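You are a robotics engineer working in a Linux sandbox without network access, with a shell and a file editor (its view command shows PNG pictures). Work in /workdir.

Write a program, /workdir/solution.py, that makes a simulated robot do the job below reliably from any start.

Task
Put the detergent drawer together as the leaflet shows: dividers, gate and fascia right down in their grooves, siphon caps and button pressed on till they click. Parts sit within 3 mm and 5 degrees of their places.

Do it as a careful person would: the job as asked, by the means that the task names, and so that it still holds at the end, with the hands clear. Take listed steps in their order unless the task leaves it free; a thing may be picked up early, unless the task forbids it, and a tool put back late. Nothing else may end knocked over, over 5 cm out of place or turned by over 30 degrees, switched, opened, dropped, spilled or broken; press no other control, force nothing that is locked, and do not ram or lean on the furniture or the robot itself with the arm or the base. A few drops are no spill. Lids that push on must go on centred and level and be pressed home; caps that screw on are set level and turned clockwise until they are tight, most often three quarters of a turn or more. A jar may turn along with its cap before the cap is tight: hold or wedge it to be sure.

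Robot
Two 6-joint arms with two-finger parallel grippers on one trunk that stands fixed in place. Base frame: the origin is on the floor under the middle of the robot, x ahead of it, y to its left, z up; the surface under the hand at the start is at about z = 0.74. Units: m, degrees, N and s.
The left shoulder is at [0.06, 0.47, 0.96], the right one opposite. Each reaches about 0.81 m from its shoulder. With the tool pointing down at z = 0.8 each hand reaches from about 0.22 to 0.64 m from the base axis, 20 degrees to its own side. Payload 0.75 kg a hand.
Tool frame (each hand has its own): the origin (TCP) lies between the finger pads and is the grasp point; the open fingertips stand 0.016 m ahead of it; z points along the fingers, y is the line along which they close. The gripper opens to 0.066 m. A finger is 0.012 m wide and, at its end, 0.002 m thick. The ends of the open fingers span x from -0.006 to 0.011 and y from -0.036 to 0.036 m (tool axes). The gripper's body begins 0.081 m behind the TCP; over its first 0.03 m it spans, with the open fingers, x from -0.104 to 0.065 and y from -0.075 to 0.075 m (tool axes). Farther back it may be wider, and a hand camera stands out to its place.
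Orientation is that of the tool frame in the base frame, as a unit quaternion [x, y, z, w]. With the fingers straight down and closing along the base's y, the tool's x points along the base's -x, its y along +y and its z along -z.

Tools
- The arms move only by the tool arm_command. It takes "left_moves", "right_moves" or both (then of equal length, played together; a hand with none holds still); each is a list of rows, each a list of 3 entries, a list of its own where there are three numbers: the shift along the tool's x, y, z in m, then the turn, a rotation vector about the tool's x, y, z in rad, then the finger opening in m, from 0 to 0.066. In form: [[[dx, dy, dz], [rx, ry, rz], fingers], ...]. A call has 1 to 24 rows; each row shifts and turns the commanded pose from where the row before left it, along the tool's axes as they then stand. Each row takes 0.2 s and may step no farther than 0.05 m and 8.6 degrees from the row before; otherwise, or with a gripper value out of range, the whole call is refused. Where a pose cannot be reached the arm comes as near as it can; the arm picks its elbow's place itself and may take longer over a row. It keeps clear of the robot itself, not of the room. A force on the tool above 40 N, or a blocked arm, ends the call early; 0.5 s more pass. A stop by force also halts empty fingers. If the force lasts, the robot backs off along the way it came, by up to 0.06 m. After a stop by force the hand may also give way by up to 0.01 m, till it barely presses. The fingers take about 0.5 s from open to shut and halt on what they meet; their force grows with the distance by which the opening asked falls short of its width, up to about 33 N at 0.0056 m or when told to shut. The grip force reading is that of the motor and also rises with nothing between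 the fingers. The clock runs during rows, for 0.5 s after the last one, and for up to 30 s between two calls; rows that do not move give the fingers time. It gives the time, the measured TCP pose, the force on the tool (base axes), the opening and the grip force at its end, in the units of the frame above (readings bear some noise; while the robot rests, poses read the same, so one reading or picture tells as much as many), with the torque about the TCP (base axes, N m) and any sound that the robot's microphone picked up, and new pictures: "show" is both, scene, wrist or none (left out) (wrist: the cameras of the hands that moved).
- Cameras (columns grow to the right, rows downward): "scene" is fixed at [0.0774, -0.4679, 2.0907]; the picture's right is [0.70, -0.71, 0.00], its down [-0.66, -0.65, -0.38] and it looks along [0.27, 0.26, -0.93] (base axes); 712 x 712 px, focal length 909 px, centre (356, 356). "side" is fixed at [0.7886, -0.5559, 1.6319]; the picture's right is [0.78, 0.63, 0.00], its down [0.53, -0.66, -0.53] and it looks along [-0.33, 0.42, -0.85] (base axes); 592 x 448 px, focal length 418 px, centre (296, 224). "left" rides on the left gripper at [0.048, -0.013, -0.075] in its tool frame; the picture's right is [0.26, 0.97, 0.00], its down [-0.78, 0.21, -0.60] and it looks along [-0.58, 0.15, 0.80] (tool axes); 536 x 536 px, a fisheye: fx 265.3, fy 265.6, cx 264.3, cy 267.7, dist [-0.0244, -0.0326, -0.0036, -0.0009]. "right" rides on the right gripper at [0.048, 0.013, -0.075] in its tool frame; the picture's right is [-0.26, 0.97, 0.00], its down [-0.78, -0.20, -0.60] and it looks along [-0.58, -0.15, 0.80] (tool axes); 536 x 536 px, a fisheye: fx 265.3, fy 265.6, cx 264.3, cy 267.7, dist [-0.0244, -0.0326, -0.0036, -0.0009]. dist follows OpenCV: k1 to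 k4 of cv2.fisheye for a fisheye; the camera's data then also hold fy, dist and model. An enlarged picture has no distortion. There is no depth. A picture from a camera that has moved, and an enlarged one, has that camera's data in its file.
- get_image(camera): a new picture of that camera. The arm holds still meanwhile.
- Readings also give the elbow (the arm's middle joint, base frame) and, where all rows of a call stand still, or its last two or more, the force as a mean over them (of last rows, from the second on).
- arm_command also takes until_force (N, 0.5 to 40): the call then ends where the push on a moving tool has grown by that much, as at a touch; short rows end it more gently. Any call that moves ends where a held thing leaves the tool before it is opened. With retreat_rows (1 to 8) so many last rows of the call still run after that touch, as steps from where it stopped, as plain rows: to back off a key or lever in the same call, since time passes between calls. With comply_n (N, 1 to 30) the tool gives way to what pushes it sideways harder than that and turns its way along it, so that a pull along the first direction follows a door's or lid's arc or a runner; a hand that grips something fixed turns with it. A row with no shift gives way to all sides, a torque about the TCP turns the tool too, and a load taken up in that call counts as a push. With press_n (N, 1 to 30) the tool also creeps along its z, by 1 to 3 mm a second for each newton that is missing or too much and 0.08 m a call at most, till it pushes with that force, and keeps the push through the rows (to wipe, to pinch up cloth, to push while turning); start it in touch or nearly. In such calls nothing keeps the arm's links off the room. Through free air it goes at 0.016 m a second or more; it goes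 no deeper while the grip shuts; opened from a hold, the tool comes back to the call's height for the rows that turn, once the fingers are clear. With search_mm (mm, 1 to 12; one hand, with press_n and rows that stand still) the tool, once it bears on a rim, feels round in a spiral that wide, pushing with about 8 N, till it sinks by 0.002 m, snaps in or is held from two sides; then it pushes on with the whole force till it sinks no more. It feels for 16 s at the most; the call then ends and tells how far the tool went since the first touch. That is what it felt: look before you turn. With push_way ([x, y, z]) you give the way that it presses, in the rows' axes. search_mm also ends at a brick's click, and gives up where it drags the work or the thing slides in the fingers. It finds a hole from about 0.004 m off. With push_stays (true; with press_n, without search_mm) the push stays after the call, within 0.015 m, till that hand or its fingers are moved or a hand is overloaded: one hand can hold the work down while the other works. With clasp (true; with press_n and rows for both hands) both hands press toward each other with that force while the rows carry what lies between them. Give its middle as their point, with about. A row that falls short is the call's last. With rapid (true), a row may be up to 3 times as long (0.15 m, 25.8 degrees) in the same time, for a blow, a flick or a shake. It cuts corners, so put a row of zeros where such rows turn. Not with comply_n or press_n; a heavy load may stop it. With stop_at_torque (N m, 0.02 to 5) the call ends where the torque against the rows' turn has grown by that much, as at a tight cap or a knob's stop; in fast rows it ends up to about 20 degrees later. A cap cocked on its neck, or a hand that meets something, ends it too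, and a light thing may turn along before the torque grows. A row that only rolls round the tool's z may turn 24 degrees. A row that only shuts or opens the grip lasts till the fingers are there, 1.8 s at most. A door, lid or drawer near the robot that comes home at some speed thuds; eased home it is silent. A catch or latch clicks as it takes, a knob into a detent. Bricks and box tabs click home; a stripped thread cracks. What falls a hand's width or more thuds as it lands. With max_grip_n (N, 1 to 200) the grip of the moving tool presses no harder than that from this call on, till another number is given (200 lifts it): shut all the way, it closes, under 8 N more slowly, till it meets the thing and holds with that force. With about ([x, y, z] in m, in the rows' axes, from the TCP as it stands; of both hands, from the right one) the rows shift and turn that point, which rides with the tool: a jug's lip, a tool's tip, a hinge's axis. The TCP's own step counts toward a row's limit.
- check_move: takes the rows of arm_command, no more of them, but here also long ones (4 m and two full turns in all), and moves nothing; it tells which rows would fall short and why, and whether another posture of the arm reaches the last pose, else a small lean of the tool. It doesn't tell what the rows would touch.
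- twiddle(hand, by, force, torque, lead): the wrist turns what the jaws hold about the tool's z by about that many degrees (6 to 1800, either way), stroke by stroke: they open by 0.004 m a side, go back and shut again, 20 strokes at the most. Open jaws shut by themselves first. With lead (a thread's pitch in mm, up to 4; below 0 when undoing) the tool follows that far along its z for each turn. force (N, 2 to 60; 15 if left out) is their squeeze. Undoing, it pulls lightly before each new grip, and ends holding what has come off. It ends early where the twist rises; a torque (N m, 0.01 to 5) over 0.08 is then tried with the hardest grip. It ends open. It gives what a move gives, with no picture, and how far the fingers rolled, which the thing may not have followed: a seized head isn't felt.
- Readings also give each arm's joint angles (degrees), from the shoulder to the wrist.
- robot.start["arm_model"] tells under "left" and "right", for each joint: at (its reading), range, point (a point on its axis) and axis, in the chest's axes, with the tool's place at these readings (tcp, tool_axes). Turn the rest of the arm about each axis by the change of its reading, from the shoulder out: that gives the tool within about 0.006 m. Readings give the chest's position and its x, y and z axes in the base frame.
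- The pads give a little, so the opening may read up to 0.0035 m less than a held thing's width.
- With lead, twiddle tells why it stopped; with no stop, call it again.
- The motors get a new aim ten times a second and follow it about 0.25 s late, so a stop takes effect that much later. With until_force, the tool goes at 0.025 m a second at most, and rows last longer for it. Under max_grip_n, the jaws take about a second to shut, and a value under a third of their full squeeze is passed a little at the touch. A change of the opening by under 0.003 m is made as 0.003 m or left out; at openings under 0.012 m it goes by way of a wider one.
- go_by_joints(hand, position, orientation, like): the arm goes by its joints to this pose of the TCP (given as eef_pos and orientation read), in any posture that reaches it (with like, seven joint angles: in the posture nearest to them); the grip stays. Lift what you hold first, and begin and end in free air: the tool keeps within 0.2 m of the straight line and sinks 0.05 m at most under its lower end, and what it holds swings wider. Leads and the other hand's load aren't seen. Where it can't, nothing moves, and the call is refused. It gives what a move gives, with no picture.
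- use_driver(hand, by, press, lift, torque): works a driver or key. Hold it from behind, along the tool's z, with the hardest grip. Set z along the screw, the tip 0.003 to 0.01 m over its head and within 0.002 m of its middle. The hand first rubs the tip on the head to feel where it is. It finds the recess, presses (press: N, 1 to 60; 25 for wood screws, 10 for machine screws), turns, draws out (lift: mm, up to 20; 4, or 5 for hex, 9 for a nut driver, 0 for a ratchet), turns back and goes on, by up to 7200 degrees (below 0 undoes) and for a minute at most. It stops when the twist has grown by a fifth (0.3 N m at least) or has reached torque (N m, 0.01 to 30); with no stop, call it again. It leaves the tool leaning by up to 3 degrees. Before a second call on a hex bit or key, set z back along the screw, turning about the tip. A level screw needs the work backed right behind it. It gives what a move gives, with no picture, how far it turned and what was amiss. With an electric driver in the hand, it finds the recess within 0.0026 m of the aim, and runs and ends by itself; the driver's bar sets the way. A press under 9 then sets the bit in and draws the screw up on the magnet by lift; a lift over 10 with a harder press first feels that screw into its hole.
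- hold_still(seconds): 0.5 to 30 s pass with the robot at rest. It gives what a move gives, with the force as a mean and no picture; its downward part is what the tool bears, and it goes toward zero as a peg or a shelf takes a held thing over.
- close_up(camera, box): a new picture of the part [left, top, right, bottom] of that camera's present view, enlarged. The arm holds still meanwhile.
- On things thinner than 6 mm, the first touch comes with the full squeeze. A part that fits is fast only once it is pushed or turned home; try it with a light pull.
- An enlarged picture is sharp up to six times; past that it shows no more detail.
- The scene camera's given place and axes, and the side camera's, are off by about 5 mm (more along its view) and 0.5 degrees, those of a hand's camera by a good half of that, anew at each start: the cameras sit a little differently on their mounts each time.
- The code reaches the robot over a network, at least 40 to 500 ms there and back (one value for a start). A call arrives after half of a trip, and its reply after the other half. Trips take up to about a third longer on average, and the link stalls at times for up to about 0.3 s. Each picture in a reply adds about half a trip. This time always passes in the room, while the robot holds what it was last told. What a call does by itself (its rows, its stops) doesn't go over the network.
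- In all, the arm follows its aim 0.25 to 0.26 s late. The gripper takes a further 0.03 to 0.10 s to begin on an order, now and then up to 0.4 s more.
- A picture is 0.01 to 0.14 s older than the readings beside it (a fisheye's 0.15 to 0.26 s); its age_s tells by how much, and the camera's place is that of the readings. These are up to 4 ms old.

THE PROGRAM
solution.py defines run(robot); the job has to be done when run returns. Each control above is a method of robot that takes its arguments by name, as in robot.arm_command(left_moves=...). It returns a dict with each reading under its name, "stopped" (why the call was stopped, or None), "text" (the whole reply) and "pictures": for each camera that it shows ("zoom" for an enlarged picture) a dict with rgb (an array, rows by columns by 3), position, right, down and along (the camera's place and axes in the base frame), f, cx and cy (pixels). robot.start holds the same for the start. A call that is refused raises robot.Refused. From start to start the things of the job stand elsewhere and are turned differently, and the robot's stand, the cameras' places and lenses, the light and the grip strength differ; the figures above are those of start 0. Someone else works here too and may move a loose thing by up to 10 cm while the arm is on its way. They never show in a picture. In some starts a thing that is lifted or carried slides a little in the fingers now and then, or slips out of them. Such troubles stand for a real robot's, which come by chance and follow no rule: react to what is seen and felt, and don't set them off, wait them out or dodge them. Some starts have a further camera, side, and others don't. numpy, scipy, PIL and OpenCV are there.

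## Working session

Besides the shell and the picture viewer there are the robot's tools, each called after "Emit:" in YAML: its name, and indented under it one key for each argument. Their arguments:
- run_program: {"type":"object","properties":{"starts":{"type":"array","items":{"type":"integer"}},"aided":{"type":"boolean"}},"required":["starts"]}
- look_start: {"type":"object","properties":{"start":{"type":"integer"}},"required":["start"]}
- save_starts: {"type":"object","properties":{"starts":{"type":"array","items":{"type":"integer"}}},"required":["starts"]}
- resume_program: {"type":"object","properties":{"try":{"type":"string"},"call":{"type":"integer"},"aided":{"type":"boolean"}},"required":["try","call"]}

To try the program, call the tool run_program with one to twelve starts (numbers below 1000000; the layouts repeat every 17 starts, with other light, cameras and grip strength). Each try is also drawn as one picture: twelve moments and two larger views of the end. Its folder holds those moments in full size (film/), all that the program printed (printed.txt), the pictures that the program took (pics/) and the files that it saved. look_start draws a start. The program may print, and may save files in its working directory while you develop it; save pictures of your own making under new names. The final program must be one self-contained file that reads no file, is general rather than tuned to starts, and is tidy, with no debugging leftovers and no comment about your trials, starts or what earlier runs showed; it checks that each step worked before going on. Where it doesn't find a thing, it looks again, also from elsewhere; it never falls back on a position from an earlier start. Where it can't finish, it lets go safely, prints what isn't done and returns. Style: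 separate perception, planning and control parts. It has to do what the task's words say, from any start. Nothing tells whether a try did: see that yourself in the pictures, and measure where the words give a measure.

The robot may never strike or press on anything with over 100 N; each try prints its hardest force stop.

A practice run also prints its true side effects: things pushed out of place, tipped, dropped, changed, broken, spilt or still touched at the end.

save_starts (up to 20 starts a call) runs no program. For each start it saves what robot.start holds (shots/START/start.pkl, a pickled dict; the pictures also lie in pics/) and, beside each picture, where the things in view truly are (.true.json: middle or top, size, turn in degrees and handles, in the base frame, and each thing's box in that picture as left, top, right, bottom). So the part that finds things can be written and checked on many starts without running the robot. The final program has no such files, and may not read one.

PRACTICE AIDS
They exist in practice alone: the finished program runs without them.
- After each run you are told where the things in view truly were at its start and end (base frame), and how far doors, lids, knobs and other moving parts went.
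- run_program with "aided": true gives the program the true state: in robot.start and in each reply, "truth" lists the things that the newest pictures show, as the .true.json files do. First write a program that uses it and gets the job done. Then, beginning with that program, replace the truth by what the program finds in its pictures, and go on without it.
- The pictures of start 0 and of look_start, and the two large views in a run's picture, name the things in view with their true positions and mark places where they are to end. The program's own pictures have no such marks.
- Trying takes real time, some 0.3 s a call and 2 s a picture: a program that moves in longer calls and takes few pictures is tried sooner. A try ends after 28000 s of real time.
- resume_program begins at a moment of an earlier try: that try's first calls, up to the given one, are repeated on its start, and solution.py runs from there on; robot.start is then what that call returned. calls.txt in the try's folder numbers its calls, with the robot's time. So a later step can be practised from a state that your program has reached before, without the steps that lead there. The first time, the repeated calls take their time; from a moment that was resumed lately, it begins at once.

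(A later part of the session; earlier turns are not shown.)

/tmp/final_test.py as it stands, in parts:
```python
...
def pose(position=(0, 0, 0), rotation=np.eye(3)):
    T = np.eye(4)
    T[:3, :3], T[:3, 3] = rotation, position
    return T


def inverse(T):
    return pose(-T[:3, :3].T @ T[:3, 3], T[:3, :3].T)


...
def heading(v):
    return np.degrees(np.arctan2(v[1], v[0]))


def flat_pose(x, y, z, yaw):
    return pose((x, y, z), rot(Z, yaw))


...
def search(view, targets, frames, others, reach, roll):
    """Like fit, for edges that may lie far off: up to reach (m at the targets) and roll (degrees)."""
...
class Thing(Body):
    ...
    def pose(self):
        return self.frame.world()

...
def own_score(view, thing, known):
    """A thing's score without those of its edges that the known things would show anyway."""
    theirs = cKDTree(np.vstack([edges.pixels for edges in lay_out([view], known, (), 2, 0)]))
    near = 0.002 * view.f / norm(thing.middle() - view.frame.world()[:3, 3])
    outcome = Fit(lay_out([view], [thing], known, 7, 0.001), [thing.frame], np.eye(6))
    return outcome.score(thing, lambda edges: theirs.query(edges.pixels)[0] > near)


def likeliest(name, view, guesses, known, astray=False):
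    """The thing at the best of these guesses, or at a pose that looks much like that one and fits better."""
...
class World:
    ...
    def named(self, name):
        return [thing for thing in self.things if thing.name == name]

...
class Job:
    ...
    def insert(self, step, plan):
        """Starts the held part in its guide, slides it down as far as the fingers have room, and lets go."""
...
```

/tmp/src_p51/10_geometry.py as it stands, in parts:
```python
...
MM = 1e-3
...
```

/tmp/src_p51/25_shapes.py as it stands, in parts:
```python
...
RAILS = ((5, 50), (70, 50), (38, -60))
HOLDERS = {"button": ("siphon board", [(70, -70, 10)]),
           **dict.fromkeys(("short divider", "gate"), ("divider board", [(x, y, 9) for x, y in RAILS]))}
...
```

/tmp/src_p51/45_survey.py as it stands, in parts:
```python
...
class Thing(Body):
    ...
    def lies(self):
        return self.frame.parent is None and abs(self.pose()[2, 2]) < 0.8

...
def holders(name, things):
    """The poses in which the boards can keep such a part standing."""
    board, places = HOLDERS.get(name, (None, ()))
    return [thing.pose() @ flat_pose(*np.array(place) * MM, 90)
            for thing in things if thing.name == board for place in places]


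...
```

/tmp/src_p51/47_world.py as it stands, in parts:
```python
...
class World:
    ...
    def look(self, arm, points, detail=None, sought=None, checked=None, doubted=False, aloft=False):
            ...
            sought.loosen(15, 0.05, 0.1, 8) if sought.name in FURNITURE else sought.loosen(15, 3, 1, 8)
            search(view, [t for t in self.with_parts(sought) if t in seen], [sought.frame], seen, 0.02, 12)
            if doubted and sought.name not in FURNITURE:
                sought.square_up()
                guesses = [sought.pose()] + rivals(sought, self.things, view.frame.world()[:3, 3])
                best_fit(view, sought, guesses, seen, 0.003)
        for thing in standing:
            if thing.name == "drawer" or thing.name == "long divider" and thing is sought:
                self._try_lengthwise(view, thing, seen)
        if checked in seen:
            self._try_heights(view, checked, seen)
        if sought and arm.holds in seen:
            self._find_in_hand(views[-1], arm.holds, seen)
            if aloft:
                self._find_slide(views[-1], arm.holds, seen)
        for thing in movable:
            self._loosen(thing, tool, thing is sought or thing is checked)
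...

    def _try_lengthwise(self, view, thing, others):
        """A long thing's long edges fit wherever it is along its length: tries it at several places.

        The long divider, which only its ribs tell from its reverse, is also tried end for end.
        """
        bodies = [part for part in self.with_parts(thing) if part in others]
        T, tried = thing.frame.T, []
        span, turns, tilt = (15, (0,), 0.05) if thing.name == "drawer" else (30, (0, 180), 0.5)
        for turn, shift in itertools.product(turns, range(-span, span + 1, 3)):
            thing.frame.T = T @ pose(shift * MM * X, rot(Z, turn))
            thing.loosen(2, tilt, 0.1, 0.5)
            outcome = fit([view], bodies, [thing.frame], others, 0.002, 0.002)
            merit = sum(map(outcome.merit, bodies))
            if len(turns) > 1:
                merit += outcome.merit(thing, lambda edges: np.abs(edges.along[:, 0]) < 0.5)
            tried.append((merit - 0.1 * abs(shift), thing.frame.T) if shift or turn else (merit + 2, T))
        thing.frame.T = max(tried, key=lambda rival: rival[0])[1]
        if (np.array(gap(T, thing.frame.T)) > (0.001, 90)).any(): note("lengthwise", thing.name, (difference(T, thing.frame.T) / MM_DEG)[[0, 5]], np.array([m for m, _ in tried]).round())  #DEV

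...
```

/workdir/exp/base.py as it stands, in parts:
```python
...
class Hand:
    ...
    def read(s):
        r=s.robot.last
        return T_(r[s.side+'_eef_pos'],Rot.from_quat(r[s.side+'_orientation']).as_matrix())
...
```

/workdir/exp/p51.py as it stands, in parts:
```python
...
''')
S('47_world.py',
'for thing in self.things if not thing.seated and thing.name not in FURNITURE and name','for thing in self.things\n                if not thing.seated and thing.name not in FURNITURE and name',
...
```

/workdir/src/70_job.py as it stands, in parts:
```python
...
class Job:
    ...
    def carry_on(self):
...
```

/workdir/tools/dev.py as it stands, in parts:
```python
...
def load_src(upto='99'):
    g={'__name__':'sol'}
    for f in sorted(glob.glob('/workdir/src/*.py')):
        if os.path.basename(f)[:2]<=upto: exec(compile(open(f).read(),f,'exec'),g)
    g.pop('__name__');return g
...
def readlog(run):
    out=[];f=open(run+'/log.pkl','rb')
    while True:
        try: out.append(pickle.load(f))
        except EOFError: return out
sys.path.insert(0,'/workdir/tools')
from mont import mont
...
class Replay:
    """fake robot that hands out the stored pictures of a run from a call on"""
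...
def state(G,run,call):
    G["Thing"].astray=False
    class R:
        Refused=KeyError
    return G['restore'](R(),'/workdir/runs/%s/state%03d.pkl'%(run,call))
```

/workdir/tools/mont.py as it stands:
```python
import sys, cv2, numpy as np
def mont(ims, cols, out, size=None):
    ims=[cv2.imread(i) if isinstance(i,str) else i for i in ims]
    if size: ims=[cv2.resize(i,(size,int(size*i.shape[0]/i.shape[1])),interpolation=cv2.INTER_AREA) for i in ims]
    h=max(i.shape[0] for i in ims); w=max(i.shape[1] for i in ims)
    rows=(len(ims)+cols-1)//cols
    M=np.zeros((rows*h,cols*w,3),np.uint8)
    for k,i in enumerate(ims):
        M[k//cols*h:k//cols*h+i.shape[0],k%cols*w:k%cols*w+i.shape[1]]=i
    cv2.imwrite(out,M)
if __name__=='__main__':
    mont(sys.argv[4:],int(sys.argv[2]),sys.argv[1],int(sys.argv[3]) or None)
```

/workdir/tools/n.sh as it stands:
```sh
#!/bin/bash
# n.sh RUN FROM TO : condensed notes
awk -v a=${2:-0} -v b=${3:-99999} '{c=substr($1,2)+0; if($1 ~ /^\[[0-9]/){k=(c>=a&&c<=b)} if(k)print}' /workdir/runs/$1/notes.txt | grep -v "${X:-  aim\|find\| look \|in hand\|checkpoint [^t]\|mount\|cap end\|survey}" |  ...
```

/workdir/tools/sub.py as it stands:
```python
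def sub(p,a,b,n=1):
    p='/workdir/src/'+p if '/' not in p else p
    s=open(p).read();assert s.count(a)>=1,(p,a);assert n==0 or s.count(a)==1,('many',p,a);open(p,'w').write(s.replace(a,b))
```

```bash
cd /workdir; sed -n 150,445p src/45_survey.py
```

```text
        warm = self.seen & (b < 0.8 * r) & (g < 0.95 * r) & (b > 0.4 * r)
        wood = self.WOOD[2]
        blue, green = ramp(b / r, 1.2, 1.45), ramp(g / np.maximum(r, b), 1.06, 1.2)
        pale = ramp(b / r / wood, 1.1, 1.25) * (1 - blue) * (1 - green)
        table = self._table(warm & (pale < 0.5), x, y)
        light = np.log(g / np.median(g[table]))
        self.light = light
        maps = {"blue": blue, "green": green, "orange": ramp(r / g, 1.35, 1.65) * ramp(r / b * wood, 1.7, 2.1),
                "white": pale * ramp(light, -0.6, 0.1), "grey": pale * (1 - ramp(light, 0.5, 0.8)),
                "yellow": ramp(g / b * wood, 1.4, 1.7) * ramp(g / r, 0.7, 0.75)}
        for tone, values in maps.items():
            values *= table if tone in ("white", "grey") else self.seen
        self.maps = {**maps, "any": np.maximum(maps["white"], maps["blue"])}

    def _balanced(self, colours, region):
        """Takes out the camera's colour cast, by the table's colour."""
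        shares = colours[region][::20] / colours[region][::20, :1]
        shares = shares[(shares[:, 1] < 1) & (shares[:, 2] < 0.93 * shares[:, 1])]
        return colours * (np.clip(self.WOOD / np.median(shares, 0), 0.78, 1.25) if len(shares) else 1)

    def _table(self, wooden, x, y):
        """The cells of the table top; notes the line x = edge[0] + edge[1] * y of its near edge."""
        wooden = cv2.morphologyEx(wooden.astype(np.uint8), cv2.MORPH_OPEN, np.ones((15, 15), np.uint8))
        outlines = cv2.findContours(wooden, cv2.RETR_EXTERNAL, cv2.CHAIN_APPROX_SIMPLE)[0]
        self.edge = np.array([self.LOW[0], 0.0])
        if not outlines:
            return self.seen
        outline = max(outlines, key=cv2.contourArea)
        table = cv2.drawContours(np.zeros(wooden.shape, np.uint8), [outline], 0, 1, -1)
        rows = np.flatnonzero(table.any(1))[::10]
        line = stats.siegelslopes(x[rows, table[rows].argmax(1)], y[rows, 0])
        if abs(line.slope) < 0.1:
            self.edge = np.array([line.intercept, line.slope])
        cv2.fillConvexPoly(table, cv2.convexHull(outline), 1)
        return (table > 0) & self.seen & (x > self.edge[0] + self.edge[1] * y + 0.004)

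    def cells(self, points):
        """Where points show on the chart, as column and row."""
        share = (TABLE + BOARD - self.eye[2]) / np.minimum(points[:, 2:] - self.eye[2], -0.02)
        return (self.eye[:2] + share * (points[:, :2] - self.eye[:2]) - self.LOW) / self.CELL

    def point(self, cell, height):
        flat = np.r_[self.LOW + np.asarray(cell) * self.CELL, TABLE + BOARD]
        return self.eye + (flat - self.eye) * (height - self.eye[2]) / (flat[2] - self.eye[2])

    def strike_out(self, body, margin=4, tones=None):
        corners = apply(body.frame.world(), np.concatenate([solid.corners for solid in body.solids]))
        hull = cv2.convexHull(np.round(self.cells(corners)).astype(np.int32))
        for values in map(self.maps.get, tones or self.maps):
            cv2.fillConvexPoly(values, hull, 0.0)
            cv2.polylines(values, [hull], True, 0.0, 2 * margin)

    def blobs(self, tone, least, count=4):
        """The cells of the largest patches of a tone."""
        mask = cv2.morphologyEx((self.maps[tone] > 0.5).astype(np.uint8), cv2.MORPH_CLOSE, np.ones((5, 5), np.uint8))
        _, labels, sizes, _ = cv2.connectedComponentsWithStats(mask)
        order = 1 + np.argsort(-sizes[1:, cv2.CC_STAT_AREA])[:count]
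        return [np.argwhere(labels == k)[:, ::-1] for k in order if sizes[k, cv2.CC_STAT_AREA] >= least]

    def cloth(self):
        """A body that surely holds the yellow cloth, if there is one."""
        for cells in self.blobs("yellow", 8000, 1):
            outline = cv2.approxPolyDP(cv2.convexHull(cells.astype(np.int32)), 4, True)[:, 0]
            rim = [self.point(cell, TABLE + 0.015) for cell in outline]
            middle = np.mean(rim, 0)
            corners = [p + Z * h for p in rim for h in (-0.015, 0.02)] + [(p + middle) / 2 + Z * 0.07 for p in rim]
            return Body([Solid(np.array(corners) / MM, "other")], Frame(np.eye(4)))

    def board_guesses(self, kind, count):
        """Flat poses at which the board's outline runs along a step up in brightness."""
        step = 3
        light = cv2.resize(self.light, None, fx=1 / step, fy=1 / step, interpolation=cv2.INTER_AREA)
        side = int(norm(light.shape))
        a, b = np.round(kind.corners.max(0)[:2] / self.CELL / step).astype(int)
        found = []
        for yaw in np.arange(0, 180, 1.5):
            warp = cv2.getRotationMatrix2D((light.shape[1] / 2, light.shape[0] / 2), yaw, 1)
            warp[:, 2] += (side - np.array(light.shape[::-1])) / 2
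            upright = cv2.warpAffine(light, warp, (side, side))
            quality = 0
            for axis, half, length in ((1, a, (1, 2 * b)), (0, b, (2 * a, 1))):
                rise = np.roll(upright, -1, axis) - np.roll(upright, 1, axis)
                for sense in (1, -1):
                    border = cv2.blur(np.clip(sense * rise / 0.25, -0.3, 1), length)
                    quality = quality + np.roll(border, sense * half, axis)
            for _ in range(2):
                _, best, _, at = cv2.minMaxLoc(quality)
                cv2.circle(quality, at, int(a), 0.0, -1)
                cell = cv2.invertAffineTransform(warp) @ np.r_[at, 1] * step + (step - 1) / 2
                found.append((best / 4, flat_pose(*self.point(cell, TABLE + BOARD)[:2], TABLE, yaw)))
        return self._distinct(kind, sorted(found, key=lambda guess: -guess[0]), count)

    def leaflet_guesses(self):
        """Poses that put the leaflet's foot on a side of the largest white patch."""
        found = []
        for cells in self.blobs("white", 20000, 1):
            hull = cv2.approxPolyDP(cv2.convexHull(cells.astype(np.int32)), 6, True)[:, 0]
            hull = np.array([self.point(cell, TABLE) for cell in hull])
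            for a, b in zip(hull, np.roll(hull, -1, 0)):
                inward = unit(np.cross(Z, b - a))
                inward *= np.sign(inward @ (hull.mean(0) - a))
                if norm(b - a) > 0.15 and inward[0] > 0.5:
                    for foot in (a + 0.21 * unit(b - a), b - 0.21 * unit(b - a)):
                        found.append(pose(foot + 0.096 * inward, np.c_[np.cross(inward, Z), inward, Z]))
        return found

    def guesses(self, kind, boards, count):
        """Resting poses whose outline best matches the map of the thing's tone."""
        step = 1 if kind.radius < 0.05 else 2
        values = cv2.resize(self.maps[kind.tone], None, fx=1 / step, fy=1 / step, interpolation=cv2.INTER_AREA)
        half = int(1.25 * kind.radius / self.CELL / step) + 6
        values = cv2.copyMakeBorder(values, 2 * half, 2 * half, 2 * half, 2 * half, cv2.BORDER_CONSTANT)
        found = []
        for cells in self.blobs(kind.tone, 1500 * kind.radius):
            low, high = cells.min(0) // step, cells.max(0) // step + 1
            window = values[low[1] + half:high[1] + 3 * half, low[0] + half:high[0] + 3 * half]
            spot = self.point(cells.mean(0), TABLE + BOARD)
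            floor = ground(boards, spot[None])[0]
            for rest in kind.rests:
                span = 360 / (kind.turns if rest[2, 2] > 0.5 else 1)
                for yaw in np.arange(0, span, min(0.25 / kind.radius, 10)):
                    T = kind.resting(rot(Z, yaw) @ rest, *spot[:2], floor)
                    middle = apply(T, kind.centre)
                    template = self._template(kind, T, self.cells(middle[None])[0], step, half)
                    _, best, _, at = cv2.minMaxLoc(cv2.matchTemplate(window, template, cv2.TM_CCORR))
                    there = self.point((low + at) * step + (step - 1) / 2, middle[2])
                    found.append((best, shifted(T, there - middle)))
        return self._distinct(kind, sorted(found, key=lambda guess: -guess[0]), count)

    def _laid_flat(self, points, along):
        """The cells at which points on edges show, and which of eight ways across the edge each one is."""
        cells = self.cells(points)
        x, y = (self.cells(points + MM * along) - cells).T
        return cells, np.round(np.arctan2(x, -y) * 8 / np.pi).astype(int) % 8

    def _strange_edges(self, known, middle, half, step):
        """Maps round a cell, one for each of eight ways, of the edges that the known things do not account for."""
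        def around(values):
            warp = np.c_[np.eye(2), half * step + step // 2 - middle]
            return cv2.warpAffine(np.float32(values), warp, ((2 * half + 1) * step,) * 2)

        maps = edge_maps(around(self.light)[..., None], 0.05) * cv2.dilate(around(self.maps["any"]), np.ones((7, 7)))
        for edges in lay_out([self.view], known, (), 3, 0):
            T = edges.body.frame.world()
            cells, ways = self._laid_flat(apply(T, edges.points), edges.along @ T[:3, :3].T)
            cells = cells - middle + half * step + step // 2
            for (cell, way), near in itertools.product(zip(cells, ways), (-1, 0, 1)):
                cv2.circle(maps[(way + near) % 8], np.round(cell).astype(int).tolist(), 2, 0.0, -1)
        maps = ndimage.maximum_filter(maps, (1, step, step))[:, step // 2::step, step // 2::step]
        return ndimage.gaussian_filter(maps, (0, 0.7, 0.7))

    def stray_guesses(self, name, known, count):
        """Poses on the drawer, or leaning in it, at which a wide part's edges run along strange ones."""
        kind, drawer, step, span = KINDS[name], known[0], 3, 45
        spot, half = drawer.middle() + 0.02 * Z, span + int(kind.radius / self.CELL / step) + 12
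        middle = self.cells(spot[None])[0]
        maps = self._strange_edges([thing for thing in known if not thing.held], middle, half, step) - 0.15
        lengthwise, found = rot(Z, -heading(kind.long)), []
        for sector, pitch, roll in itertools.product(range(0, 180, 30), (0, -12, 12), range(0, 360, 15)):
            R = rot(Z, sector) @ rot(Y, pitch) @ rot(X, roll) @ lengthwise
            T = pose(spot - R @ kind.centre, R)
            edges = Edges(self.view, Thing(name, T), (), 0.007 * self.view.f / norm(spot - self.eye), 4)
            for yaw in np.arange(-13.5, 15, 3) if len(edges.points) else ():
                P = turned(T, rot(Z, yaw), spot)
                cells, ways = self._laid_flat(apply(P, edges.points), edges.along @ P[:3, :3].T)
                corners = np.clip(np.round((cells - middle) / step).astype(int) + half - span, 0, 2 * (half - span))
                total = sum(weight * maps[way, y:y + 2 * span + 1, x:x + 2 * span + 1]
                            for (x, y), way, weight in zip(corners, ways, np.float32(edges.weight)))
                _, best, _, at = cv2.minMaxLoc(total)
                found.append((best, shifted(P, self.point(middle + (np.array(at) - span) * step, spot[2]) - spot)))
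        found.sort(key=lambda guess: -guess[0])
        note("strays", name, np.array([q for q, _ in found[:200:20]]))  #DEV
        return self._distinct(kind, found, count)

    def _template(self, kind, T, centre, step, half):
        """Rewards the tone within the thing's outline, most on its top, and none of it around."""
        whole, top = np.zeros((2, 2 * half + 1, 2 * half + 1), np.uint8)
        summit = apply(T, kind.corners)[:, 2].max()
        for solid in kind.solids:
            corners = apply(T, solid.corners)
            for mask, points in ((whole, corners), (top, corners[corners[:, 2] > summit - 0.013])):
                if len(points):
                    cells = (self.cells(points) - centre) / step + half
                    cv2.fillConvexPoly(mask, cv2.convexHull(np.round(cells * 8).astype(np.int32)), 1, shift=3)
        around = cv2.dilate(whole, np.ones((7, 7), np.uint8)) - whole
        return sum(weight * mask / max(mask.sum(), 1)
                   for weight, mask in ((0.5, whole), (0.5, top), (-1.0, around))).astype(np.float32)

    @staticmethod
    def _distinct(kind, ranked, count):
        kept = []
        for quality, T in ranked:
            if len(kept) == count or quality < max(0.12, 0.6 * ranked[0][0]):
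                break
            if all(gap(T, other)[1] > 25 or gap(T, other)[0] > 0.6 * kind.radius for other in kept):
                kept.append(T)
        return kept


def orange_patch(view, button, others):
    """Rays on a grid round the button, which of them show orange, and which are believed to meet the button.

    Under glare the patch is only a little redder than a board.
    """
    eye, spots = view.frame.world()[:3, 3], np.linspace(-1.7, 1.7, 45) * button.kind.radius
    grid = np.array(box(spots, spots, (0,)))[:, :2] * view.f / norm(button.middle() - eye)
    pixels = view.project(button.middle()) + grid
    pixels = pixels[view.contains(pixels)]
    if not len(pixels):
        return np.empty((0, 3)), np.empty(0, bool), np.empty(0, bool)
    rays = view.rays(pixels)
    _, tones, _, owner, _ = cast([button, *others, *view.blockers], eye, rays)
    colours, orange = view.sample(pixels), np.full(len(pixels), TONE["orange"])
    redness, on_board = colours[:, 0] / (colours[:, 1] + 1), tones == TONE["wood"]
    redder = redness > 1.045 * (np.median(redness[on_board]) if on_board.sum() > 50 else 1)
    return rays, redder & (tone_match(orange, colours) > 0.4), owner == 0


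def likeness(view, button, others):
    """How well the button's outline matches the orange patch: shared area over joint area."""
    _, patch, outline = orange_patch(view, button, others)
    return (patch & outline).sum() / max((patch | outline).sum(), 1)


def on_patch(view, button, guesses, others):
    """The guesses, slid so that the button's outline is centred on the orange patch; those that this moves."""
    moved = []
    for T in guesses:
        button.frame.T = T
        rays, patch, outline = orange_patch(view, button, others)
        if min(patch.sum(), outline.sum()) > 20:
            drop = button.middle()[2] - view.frame.world()[2, 3]
            seen, believed = (ray * drop / min(ray[2], -0.1) for ray in (rays[patch].mean(0), rays[outline].mean(0)))
            moved += [shifted(T, seen - believed)] * bool(norm(seen - believed) > 0.0015)
    return moved


def best_fit(view, thing, guesses, others, reach=0.006, riders=()):
    """Tries the thing at each guess and leaves it at the best; tells that one's score."""
    best, bodies = (-np.inf, 0.0, thing.frame.T), [thing, *riders]
    for T in guesses + (on_patch(view, thing, guesses, others) if thing.name == "button" else []):
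        thing.frame.T = T
        if thing.name in FURNITURE:
            thing.loosen(15, 0.05, 0.05, 5)
        else:
            thing.loosen(*((8, 6, 2, 8) if thing.sprawls() else (8, 3, 1, 8)))
        outcome = fit([view], bodies, [thing.frame], others, max(reach, 0.006 * thing.sprawls()))
        merit = sum(map(outcome.merit, bodies))
        if thing.name == "button":
            merit += 40 * likeness(view, thing, others) - 3 * wobbles(thing, others)
        elif wobbles(thing, others):
            merit -= 0.25 * outcome.amount(thing)
        if merit > best[0] + 0.5:
            best = (merit, outcome.score(thing), thing.frame.T)
    thing.frame.T = best[2]
    return best[1]


def holders(name, things):
    """The poses in which the boards can keep such a part standing."""
    board, places = HOLDERS.get(name, (None, ()))
    return [thing.pose() @ flat_pose(*np.array(place) * MM, 90)
            for thing in things if thing.name == board for place in places]


def wobbles(thing, others):
    """Whether a part that cannot stand by itself does so outside the holders."""
    apart = [norm((T - thing.pose())[:2, 3]) for T in holders(thing.name, others)]
    return thing.name in HOLDERS and not thing.lies() and min(apart, default=1) > 0.015


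def rivals(thing, others, eye):
    """Poses of a loose part that look much like its present one: level or tipped, end for end, rolled over."""
    kind, T, middle = thing.kind, thing.pose(), thing.middle()
    pivot = middle if thing.lies() else apply(T, kind.top)
    poses = [T] if thing.certainty > 0.01 and not thing.sprawls() else [T, turned(T, rot(Z, 180), pivot)]
    supports = [] if thing.astray else [slabs(others)]
    if thing.name == "button":
        poses += [turned(T, rot(Z, yaw) @ rest @ T[:3, :3].T, middle)
                  for rest in kind.rests for yaw in range(0, 360, 24)]
    if thing.sprawls():
        poses += [turned(P, rot(P[:3, 2], 180), middle) for P in poses]
        supports.insert(0, [other for other in bearers(others) if other is not thing])
    found = [T @ flip for flip in kind.flips[1:] if thing.sprawls() and np.abs(T[2, :3]).max() < 0.995]
    for under, P, bias in itertools.product(supports, poses, 0.3 * kind.radius * np.array([0 * X, X, -X, Y, -Y])):
        at_rest = come_to_rest(kind, turned(P, level(P), middle), under, bias)
        P = in_sight_line(at_rest, kind, apply(P, kind.centre), eye)
        found += [P] * (not any(close_to(P @ twin, other, 0.007, 8) for other in found for twin in kind.twins))
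    return found


def evenness(view, T, height):
    """The darkest of a cap's end face as a share of its brightest; None if the view hides it."""
    scale = view.f / norm(apply(T, Z * height * MM) - view.frame.world()[:3, 3])
    shifts = np.array(box(*[np.linspace(-1.5, 1.5, 13)] * 2, (0,)))[:, None, :2] * MM * scale
    face = np.array(lathe([(radius, height) for radius in (1.5, 3, 4, 4.6, 5.2, 5.8)])) * MM
```

```bash
cd /workdir; sed -n 486,564p src/45_survey.py; grep -n "HOLDERS" -A4 src/25_shapes.py src/45_survey.py | head -30; sed -n 1,75p src/45_survey.py
```

```text
def own_score(view, thing, known):
    """A thing's score without those of its edges that the known things would show anyway."""
    theirs = cKDTree(np.vstack([edges.pixels for edges in lay_out([view], known, (), 2, 0)]))
    near = 0.002 * view.f / norm(thing.middle() - view.frame.world()[:3, 3])
    outcome = Fit(lay_out([view], [thing], known, 7, 0.001), [thing.frame], np.eye(6))
    return outcome.score(thing, lambda edges: theirs.query(edges.pixels)[0] > near)


def likeliest(name, view, guesses, known, astray=False):
    """The thing at the best of these guesses, or at a pose that looks much like that one and fits better."""
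    thing = Thing(name, np.eye(4))
    thing.astray = astray
    if guesses:
        best_fit(view, thing, guesses, known, 0.012 if name in FURNITURE else 0.005)
        T, board = thing.pose(), thing.kind.tone == "wood"
        turns = (0, 90, 180, 270) if board else (0,) if name == "leaflet" else (0, 180)
        twins = [turned(T, rot(Z, turn), thing.middle()) for turn in turns]
        if name not in FURNITURE:
            twins = [T] + rivals(thing, known, view.frame.world()[:3, 3])
        thing.score = best_fit(view, thing, twins, known, 0.012 if board else 0.004)
        thing.lay_on(known, view.frame.world()[:3, 3])
    note("find", name, round(thing.score, 2), thing.middle(), thing.pose()[2, :3])  #DEV
    return thing


def find(name, view, chart, known, before):
    """The thing of that name which the view shows beside the known ones, or None; it may be where it was before."""
    kind, boards = KINDS[name], slabs(known)
    if name == "leaflet":
        guesses = chart.leaflet_guesses()
    elif kind.tone == "wood":
        guesses = chart.board_guesses(kind, 3)
    elif name == "drawer":
        guesses = [shifted(T, Z * (TABLE - T[2, 3])) for T in chart.guesses(kind, boards, 4)]
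    else:
        guesses = [come_to_rest(kind, T, boards) for T in chart.guesses(kind, boards, 4)]
    if name in ("short divider", "gate"):
        guesses += holders(name, known)
    guesses += [thing.pose() for thing in before if thing.name == name and name in FURNITURE]
    guesses = [T for T in guesses if all(norm(apply(T, kind.centre) - t.middle()) > 0.3 * kind.radius
                                         for t in known if t.kind.tone != "wood" or kind.tone == "wood")]
    thing = likeliest(name, view, guesses, known)
    if name not in FURNITURE and kind.radius > 0.06 and thing.score < 0.45:
        strays = [let_down(kind, T @ flip, bearers(known), chart.eye)
                  for T in chart.stray_guesses(name, known, 5) for flip in kind.flips]
        stray = likeliest(name, view, strays, known, astray=True)
        note("own", round(own_score(view, thing, known), 2), round(own_score(view, stray, known), 2))  #DEV
        thing = stray if own_score(view, stray, known) > max(own_score(view, thing, known), 0.33) else thing
    return thing if thing.score > (0.1 if name in FURNITURE[1:] else 0.27) else None


def find_all(names, view, chart, known, before=()):
    """Adds what it finds to the known things; of rivals for a place the clearer one gets it, or the one that had it."""
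    def claim(thing):
        had_it = any(t.name == thing.name and norm(t.middle() - thing.middle()) < 0.012 for t in before)
        return thing.score + 0.25 * had_it

    for _, group in itertools.groupby(names, lambda name: KINDS[name].tone):
        wanted = list(group)
        while wanted:
            found = [find(name, view, chart, known, before) for name in dict.fromkeys(wanted)]
            wanted = [name for name in wanted if any(thing and thing.name == name for thing in found)]
            fresh = []
            for thing in sorted(filter(None, found), key=claim, reverse=True):
                if all(norm(thing.middle() - t.middle()) > thing.kind.radius + t.kind.radius for t in fresh):
                    fresh.append(thing)
                    wanted.remove(thing.name)
                    if thing.kind.tone != "wood":
                        chart.strike_out(thing, 15 if thing.name == "leaflet" else 4)
            known += fresh


def level(T):
    """The smallest turn that makes one of T's axes upright."""
    axis = T[:3, np.argmax(np.abs(T[2, :3]))]
    across = np.cross(axis * np.sign(axis[2]), Z)
    return exp_rot(unit(across) * np.arcsin(min(norm(across), 1.0)))
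src/25_shapes.py:89:HOLDERS = {"button": ("siphon board", [(70, -70, 10)]),
src/25_shapes.py-90-           **dict.fromkeys(("short divider", "gate"), ("divider board", [(x, y, 9) for x, y in RAILS]))}
src/25_shapes.py-91-
src/25_shapes.py-92-
src/25_shapes.py-93-class Kind:
--
src/45_survey.py:410:    board, places = HOLDERS.get(name, (None, ()))
src/45_survey.py-411-    return [thing.pose() @ flat_pose(*np.array(place) * MM, 90)
src/45_survey.py-412-            for thing in things if thing.name == board for place in places]
src/45_survey.py-413-
src/45_survey.py-414-
--
src/45_survey.py:418:    return thing.name in HOLDERS and not thing.lies() and min(apart, default=1) > 0.015
src/45_survey.py-419-
src/45_survey.py-420-
src/45_survey.py-421-def rivals(thing, others, eye):
src/45_survey.py-422-    """Poses of a loose part that look much like its present one: level or tipped, end for end, rolled over."""
# ======================================================================================
# Perception: finding the things on the table
# ======================================================================================

class Thing(Body):
    """One of the things of the job, and where it is believed to be."""

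    def __init__(self, name, T):
        self.name, self.kind = name, KINDS[name]
        super().__init__(self.kind.solids, Frame(T))
        self.seated, self.may_seat, self.astray, self.certainty, self.score = False, True, False, 0.0, 0.0
        self.grip = self.as_gripped = None

    @property
    def held(self):
        return self.grip is not None

    def between_pads(self, T):
        """A pose in the tool's frame, made square and centred as the shut pads make it."""
        T = turned(T, exp_rot(np.cross(T[:3, :3] @ self.grip[:3, 1], Y)), PADS)
        return shifted(T, -Y * apply(T @ self.grip, PADS)[1])

    def pose(self):
        return self.frame.world()

    def middle(self):
        return apply(self.pose(), self.kind.centre)

    def corners(self):
        return apply(self.pose(), self.kind.corners)

    def attach(self, parent, T):
        self.frame.parent, self.frame.T = parent, T.copy()

    def loosen(self, shift, tilt, lift, turn):
        """Lets fits move it about its middle: mm sideways, degrees of tilt, mm up, degrees round z."""
        self.loosen_about(pose(self.middle()), (shift, shift, lift, tilt, tilt, turn))

    def loosen_about(self, pivot, spread):
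        """Lets fits move it, by so many mm and degrees, along and about the axes of a pose."""
        self.frame.expect(np.ones(6))
        R, arm = pivot[:3, :3].T @ self.pose()[:3, :3], apply(inverse(self.pose()), pivot[:3, 3])
        at_pivot = np.block([[R, R @ np.cross(np.eye(3), arm).T], [np.zeros((3, 3)), R]])
        self.frame.information = at_pivot.T @ np.diag((np.array(spread) * MM_DEG) ** -2.0) @ at_pivot

    def lies(self):
        return self.frame.parent is None and abs(self.pose()[2, 2]) < 0.8

    def sprawls(self):
        """Whether it is a wide part that lies or has fallen on the drawer, and so may rest on other things."""
        lies_flat = self.lies() and self.kind.radius > 0.03 or self.name == "cover"
        return self.frame.parent is None and (lies_flat or self.astray)

    def lay_on(self, things, eye):
        """Raises a sprawling part, toward the eye, out of these things' floors; lays it flat if it nearly is so."""
        if self.sprawls():
            T = self.pose()
            floors = [Body(thing.solids[:1], thing.frame) for thing in things if thing.name in FURNITURE[:3]]
            flat = turned(T, level(T), self.middle())
            flat = shifted(flat, Z * sunk(self.kind, flat, floors))
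            rest = flat if close_to(T, flat, 0.005, 4) else shifted(T, Z * max(sunk(self.kind, T, floors), 0))
            self.frame.T = in_sight_line(rest, self.kind, self.middle(), eye)

    def weigh_reversal(self, evidence, reversal):
        """Adds evidence for the way round that it is believed to be; reverses it if that is now the less likely."""
        self.certainty += evidence
        if self.certainty < 0:
            self.frame.T, self.certainty = self.frame.T @ reversal, -self.certainty
            if self.held:
                self.grip, self.as_gripped, self.may_seat = reversal @ self.grip, self.as_gripped @ reversal, False
            self.square_up()

    def square_up(self):
        """A round thing that lies is rolled, in the mind only, till its y is level."""
        if self.kind.turns > 4 and self.lies():
```

```bash
cd /workdir; cat > exp/ld1.py <<'E'
import sys,glob,re;sys.path.insert(0,'tools')
from dev import *
G=load_src();globals().update({k:v for k,v in G.items() if k[:2]!='__'})
def test(run,call,after):
    job,_=state(G,run,call);w=job.world
    r=Replay('runs/'+run,0)
    r.i=max(i for i in r.surveys if i<=call)-1
    w.camera.robot=r
    view=w.camera.view(w.REGION,3)
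    b=w.named('siphon board')[0]
    known=[t for t in w.things if t.name!='long divider']
    t=likeliest('long divider',view,[b.pose()@pose((0,0.085,0.009))],known)
    print(run,call,'score',round(t.score,2),'own',round(own_score(view,t,known),2),(inverse(b.pose())@t.pose())[:3,3]/MM,round(heading((inverse(b.pose())@t.pose())[:3,0])),[round(x.score,2) for x in w.named('long divider')])
for run in sorted(glob.glob('runs/06[45]_start*')):
    t=open(run+'/notes.txt').read()
    m=re.search(r'\[(\d+) \d+s\] checkpoint surveyed',t)
    test(run[5:],int(m.group(1)),False)
for run,call in (('065_start186',209),('065_start186',343)):
    try: test(run,call,True)
    except Exception as e: print(e)
E
export OMP_NUM_THREADS=1 OPENBLAS_NUM_THREADS=1; python3 exp/ld1.py; ls runs/065_start186/state*; grep -l "search\|strays long" runs/0[56]*/notes.txt | head -30
```

```text
064_start173 21 score 0.81 own 0.78 [ 0.62 82.32  9.12] 0 [np.float64(0.81)]
064_start175 21 score 0.72 own 0.71 [ 0.56 85.92  8.5 ] 0 [np.float64(0.69)]
064_start176 22 score 0.16 own 0.16 [-0.02 80.07  8.99] 4 [np.float64(0.74)]
064_start177 20 score 0.0 own 0.0 [ 1.08 84.37  9.  ] 0 [np.float64(0.76)]
064_start178 23 score 0.64 own 0.64 [ 0.26 85.57  8.82] 0 [np.float64(0.64)]
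064_start179 21 score 0.71 own 0.66 [ 0.45 84.55  9.06] 0 [np.float64(0.71)]
064_start180 21 score 0.64 own 0.64 [ 0.14 86.2   8.81] 0 [np.float64(0.64)]
064_start181 19 score 0.04 own 0.01 [-2.91 78.89  9.02] 0 [np.float64(0.67)]
065_start173 21 score 0.81 own 0.78 [ 0.61 82.32  9.12] 0 [np.float64(0.81)]
065_start182 21 score 0.74 own 0.74 [ 0.33 85.15  9.35] 0 []
065_start183 21 score 0.65 own 0.62 [ 0.08 85.94  8.81] 0 [np.float64(0.65)]
065_start184 21 score 0.73 own 0.74 [ 0.1  85.92  8.78] 0 [np.float64(0.73)]
065_start185 19 score 0.02 own 0.01 [-0.74 81.77  9.03] 179 [np.float64(0.83)]
065_start186 19 score 0.78 own 0.72 [ 0.54 85.34  9.09] 0 [np.float64(0.78)]
065_start187 21 score 0.83 own 0.77 [ 0.28 84.99  9.22] 0 [np.float64(0.82)]
065_start190 19 score 0.64 own 0.64 [-0.08 85.35  8.92] 0 [np.float64(0.63)]
[Errno 2] No such file or directory: '/workdir/runs/065_start186/state209.pkl'
065_start186 343 score 0.04 own 0.01 [-4.01 84.65  8.91] -2 [0.0]
runs/065_start186/state019.pkl
runs/065_start186/state048.pkl
runs/065_start186/state063.pkl
runs/065_start186/state064.pkl
runs/065_start186/state105.pkl
runs/065_start186/state117.pkl
runs/065_start186/state118.pkl
runs/065_start186/state143.pkl
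runs/065_start186/state160.pkl
runs/065_start186/state161.pkl
runs/065_start186/state182.pkl
runs/065_start186/state193.pkl
runs/065_start186/state194.pkl
runs/065_start186/state199.pkl
runs/065_start186/state260.pkl
runs/065_start186/state275.pkl
runs/065_start186/state287.pkl
runs/065_start186/state343.pkl
runs/065_start186/state405.pkl
runs/065_start186/state473.pkl
runs/065_start186/state541.pkl
runs/065_start186/state603.pkl
runs/065_start186/state665.pkl
runs/065_start186/state702.pkl
runs/065_start186/state771.pkl
runs/065_start186/state833.pkl
runs/050_start129/notes.txt
runs/051_start0/notes.txt
runs/051_start10/notes.txt
runs/064_start177/notes.txt
runs/065_start182/notes.txt
```

```bash
cd /workdir; cat > /tmp/p58.py <<'E'
import sys;sys.path.insert(0,'/workdir/tools')
from sub import sub
sub('25_shapes.py','''HOLDERS = {"button": ("siphon board", [(70, -70, 10)]),
           **dict.fromkeys(("short divider", "gate"), ("divider board", [(x, y, 9) for x, y in RAILS]))}''',
'''HOLDERS = {"button": ("siphon board", [(70, -70, 10, 90)]), "long divider": ("siphon board", [(0, 85, 9, 0)]),
           **dict.fromkeys(("short divider", "gate"), ("divider board", [(x, y, 9, 90) for x, y in RAILS]))}''')
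sub('45_survey.py','''    return [thing.pose() @ flat_pose(*np.array(place) * MM, 90)
            for thing in things if thing.name == board for place in places]''','''    return [thing.pose() @ flat_pose(x * MM, y * MM, z * MM, yaw)
            for thing in things if thing.name == board for x, y, z, yaw in places]''')
sub('45_survey.py','''    return thing.name in HOLDERS and not thing.lies() and min(apart, default=1) > 0.015''',
'''    return thing.name in ("button", "short divider", "gate") and not thing.lies() and min(apart, default=1) > 0.015''')
sub('45_survey.py','''    if name in ("short divider", "gate"):
        guesses += holders(name, known)''','''    if name != "button":
        guesses += holders(name, known)''')
sub('47_world.py','''                self._try_lengthwise(view, thing, seen)''','''                self._try_lengthwise(view, thing, seen, 15 if thing.name == "drawer" else 90 if doubted else 30)''')
sub('47_world.py','''    def _try_lengthwise(self, view, thing, others):
        """A long thing's long edges fit wherever it is along its length: tries it at several places.
''','''    def _try_lengthwise(self, view, thing, others, span):
        """A long thing's long edges fit wherever it is along its length: tries it up to so many millimetres off.
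''')
sub('47_world.py','''        span, turns, tilt = (15, (0,), 0.05) if thing.name == "drawer" else (30, (0, 180), 0.5)''',
'''        turns, tilt = ((0,), 0.05) if thing.name == "drawer" else ((0, 180), 0.5)''')
E
python3 /tmp/p58.py; cat > exp/ld2.py <<'E'
# replays a run offline from a checkpoint up to a call, with the present source
import sys,glob,os;sys.path.insert(0,'tools')
from dev import *
G=load_src();globals().update({k:v for k,v in G.items() if k[:2]!='__'})
class Stop(BaseException): pass
class Rep:
    Refused=KeyError
    def __init__(s,run,first,last):
        s.i,s.last,s.L,s.files=first,last,readlog(run),{}
        s.start=s.L[0][2]
        for name,tag in (('close_up','zoom'),('get_image','scene')):
            fs=sorted(glob.glob(run+'/pics/*_%s.png'%tag),key=lambda f:int(os.path.basename(f).split('_')[0]))
            s.files.update(zip([i for i,e in enumerate(s.L) if e[0]==name][::-1],fs[::-1]))
    def __getattr__(s,name):
        def f(**kw):
            s.i+=1;G['_dev']['calls']=s.i
            if s.i>s.last or s.L[s.i][0]!=name: print('stop at',s.i,name);raise Stop
            r=dict(s.L[s.i][2])
            if s.i in s.files: r['pictures']={k:dict(v,rgb=cv2.imread(s.files[s.i])[:,:,::-1].copy()) for k,v in r['pictures'].items()}
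            return r
        return f
if __name__=='__main__':
    run,a,b='/workdir/runs/'+sys.argv[1],int(sys.argv[2]),int(sys.argv[3])
    os.makedirs('/tmp/rep',exist_ok=True);os.chdir('/tmp/rep')
    G['_dev']['on']=True;G['_dev']['f']=sys.stdout;G['checkpoint']=lambda *a,**k:None
    if len(sys.argv)>4: exec(sys.argv[4],G)
    J,_=G['restore'](Rep(run,a,b),run+'/state%03d.pkl'%a)
    try: J.carry_on()
    except Stop: pass
E
export OMP_NUM_THREADS=1 OPENBLAS_NUM_THREADS=1; time python3 exp/ld2.py 065_start182 21 48 "HOLDERS.pop('long divider')" 2>&1 | grep -v "find\|survey" | cut -c1-900; python3 exp/ld2.py 065_start182 21 41 2>&1 | grep  "long" | cut -c1-200
```

```text
[41 0s] strays long divider [27.78 24.41 22.87 22.09 21.65 20.82 20.21 19.85 19.39 18.87]
[41 0s] own 0.18 0.03
[41 0s] cap end 0 0.26 0.71 0.65 1.0 1.0
[44 0s] look 1 [ 3.7   1.3   0.61  2.51  1.48 -0.06] drawe:0.69 sipho:0.59 cover:0.77 cap:0.55 cap:0.59
[44 0s] next long divider -1.1 -1.1 best -1.0
[47 0s] lengthwise long divider [68.47 -0.05] [-2. -1. -1. -0.  2.  2.  2.  4.  6.  6.  7.  6.  8. 10. 13. 14. 17. 18. 18. 20. 22. 23. 23. 25. 24. 26. 27. 28. 31. 32. 35. 35. 34. 34. 34. 33. 35. 37. 37. 40. 39. 39. 40. 39. 41. 44. 44. 44. 45.
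 46. 51. 51. 56. 61. 51. 45. 46. 41. 38. 35. 32. -1.  0.  0. -1.  3.  2.  2.  5.  7.  8.  8.  7.  9.  9. 11. 15. 17. 18. 20. 22. 23. 22. 23. 25. 24. 27. 25. 24. 27. 25. 28. 28. 30. 30. 31. 36. 37.
 42. 44. 44. 45. 42. 43. 40. 40. 42. 43. 40. 42. 42. 43. 42. 43. 46. 41. 38. 38. 37. 35. 36. 33.]
[47 0s] look 2 [ 1.23  0.15 -1.28 -0.41  0.07  0.07] sipho:0.85 cover:0.81 cap:0.74 cap:0.59 butto:0.45 long :0.79
[47 0s] take long divider right -1.35 lean 7.0 [17.69  0.   41.57] 0.003 0.013000000000000001
stop at 49 arm_command
[41 0s] find long divider 0.77 [ 0.51 -0.37  0.77] [ 0. -0.  1.]
[41 0s] survey [('drawer', np.float64(0.72)), ('siphon board', np.float64(0.61)), ('divider board', np.float64(0.54)), ('leaflet', np.float64(0.63)), ('cover', np.float64(0.71)), ('gate', np.float64(0
[41 0s] next long divider -1.1 -1.1 best -1.0
real	0m32.043s
user	0m31.662s
sys	0m0.656s
```

```bash
cd /workdir; a=$(grep "checkpoint done cover" runs/065_start183/notes.txt | cut -d' ' -f1 | tr -d '['); b=$(grep "checkpoint done button" runs/065_start183/notes.txt | cut -d' ' -f1 | tr -d '['); echo $a $b; grep -n "STOPPED\|TROUBLE" runs/065_start183/notes.txt | cut -c1-150; X="find [^b]\|mount\|survey\|  aim\|cap end\|faces\|checkpoint [^t]\|hangs\|in hand\| rel " W=150 tools/n.sh 065_start183 $a $b
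```

```text
632
359:[362 711s] STOPPED right stopped in row 7 (right hand): the held thing left the tool; the commanded pose is now the measured one [0.4 1.4 2.8] []
360:[362 711s] TROUBLE the right arm was stopped: stopped in row 7 (right hand): the held thing left the tool; the commanded pose is now the measured 
457:[518 1131s] TROUBLE the button does not get to its place
470:[538 1168s] TROUBLE the button is not where it was
484:[564 1222s] TROUBLE the button is not where it was
[632 1335s] look 155 [-1.08 0.38 0.18 -0.25 -0.11 0.04] drawe:0.52 gate:0.45 long :0.24 cover:0.61 sipho:0.53 butto:0.57
[632 1335s] off seat button 0.57 [-0.16 -0.06 0.7 ] 0.740
[632 1335s] next fascia -1.5 -1.5 best -1.5
[636 1349s] look 156 [-0.75 1.01 -0.17 -0.13 0.06 -0.02] drawe:0.63 divid:0.73 fasci:0.59
[636 1349s] take fascia left -1.43 lean 23.0 [-6. 6.03 69.24] 0.012 0.013
[639 1354s] look 157 [-0.16 -0.02 -0.5 -0.12 0.08 0.11] divid:0.83 fasci:0.53
[641 1356s] look 158 [ 0.11 0.38 -0.85 0. 0.14 0.04] divid:0.85 fasci:0.47
[643 1360s] gripped [ 0.19 -0.97 -1.1 ] 0.011
[649 1365s] look 159 [ 0.03 0.1 0.65 0.07 -0.07 0.03] divid:0.77 fasci:0.40
[652 1369s] look 160 [-0.04 -0.67 -0.03 -0.03 0.04 -0.05] drawe:0.69 gate:0.49 long :0.22 cover:0.73 sipho:0.71 divid:0.79 butto:0.66 fasci:0.73
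[652 1369s] try 1 [ 0. -63. 0.] False
[655 1374s] look 161 [ 0.2 -0.5 -0.58 -0.24 0.06 -0.2 ] drawe:0.62 gate:0.64 long :0.24 cover:0.54 divid:0.73 fasci:0.71
[659 1379s] look 162 [ 0.24 0.3 0.12 -0. 0.05 0.17] drawe:0.65 gate:0.61 long :0.21 cover:0.68 sipho:0.62 divid:0.74 butto:0.71 fasci:0.72
[662 1383s] look 163 [ 0.07 -0.07 0.42 0.04 0.04 0.11] drawe:0.60 gate:0.62 long :0.25 cover:0.56 divid:0.73 fasci:0.67
[662 1383s] down 0.000
[665 1388s] look 164 [ 0.56 0.2 -0.27 0.27 -0.13 0.12] drawe:0.68 gate:0.59 long :0.39 cover:0.56 divid:0.77 fasci:0.68
[668 1392s] look 165 [ 0.16 -0.51 -0.2 -0.09 -0.01 0.14] drawe:0.60 gate:0.66 long :0.28 cover:0.54 divid:0.69 fasci:0.72
[668 1392s] off seat fascia 0.72 [-0.34 0.2 1.4 ] 2.489
[671 1398s] look 166 [-0.43 -0.21 -0.03 -0.1 0.16 -0.07] drawe:0.59 gate:0.57 long :0.33 short:0.13 cover:0.70 divid:0.69 fasci:0.75
[671 1398s] off seat fascia 0.75 [-0.17 0.44 3.34] 4.632
[673 1402s] look 167 [ 0.54 0.06 -0.38 -0.01 -0.08 0.02] drawe:0.59 gate:0.61 long :0.38 short:0.13 cover:0.64 divid:0.72 fasci:0.74
[675 1407s] pressed 6 0.0 [ 0.44 -0.27 -6.48] [-1.01 1.38 8.06] proud 0.6
[679 1411s] heights [ 37.04 37.68 30.25 0.52 -6.83 -14.77 -15.84 -14.98]
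[679 1411s] look 168 [-0.38 0.05 -0.03 0.05 0.06 0.07] drawe:0.62 gate:0.59 long :0.34 short:0.12 cover:0.70 divid:0.71 fasci:0.75
[679 1411s] off seat fascia 0.75 [-0.09 0.2 4.36] 5.408
```

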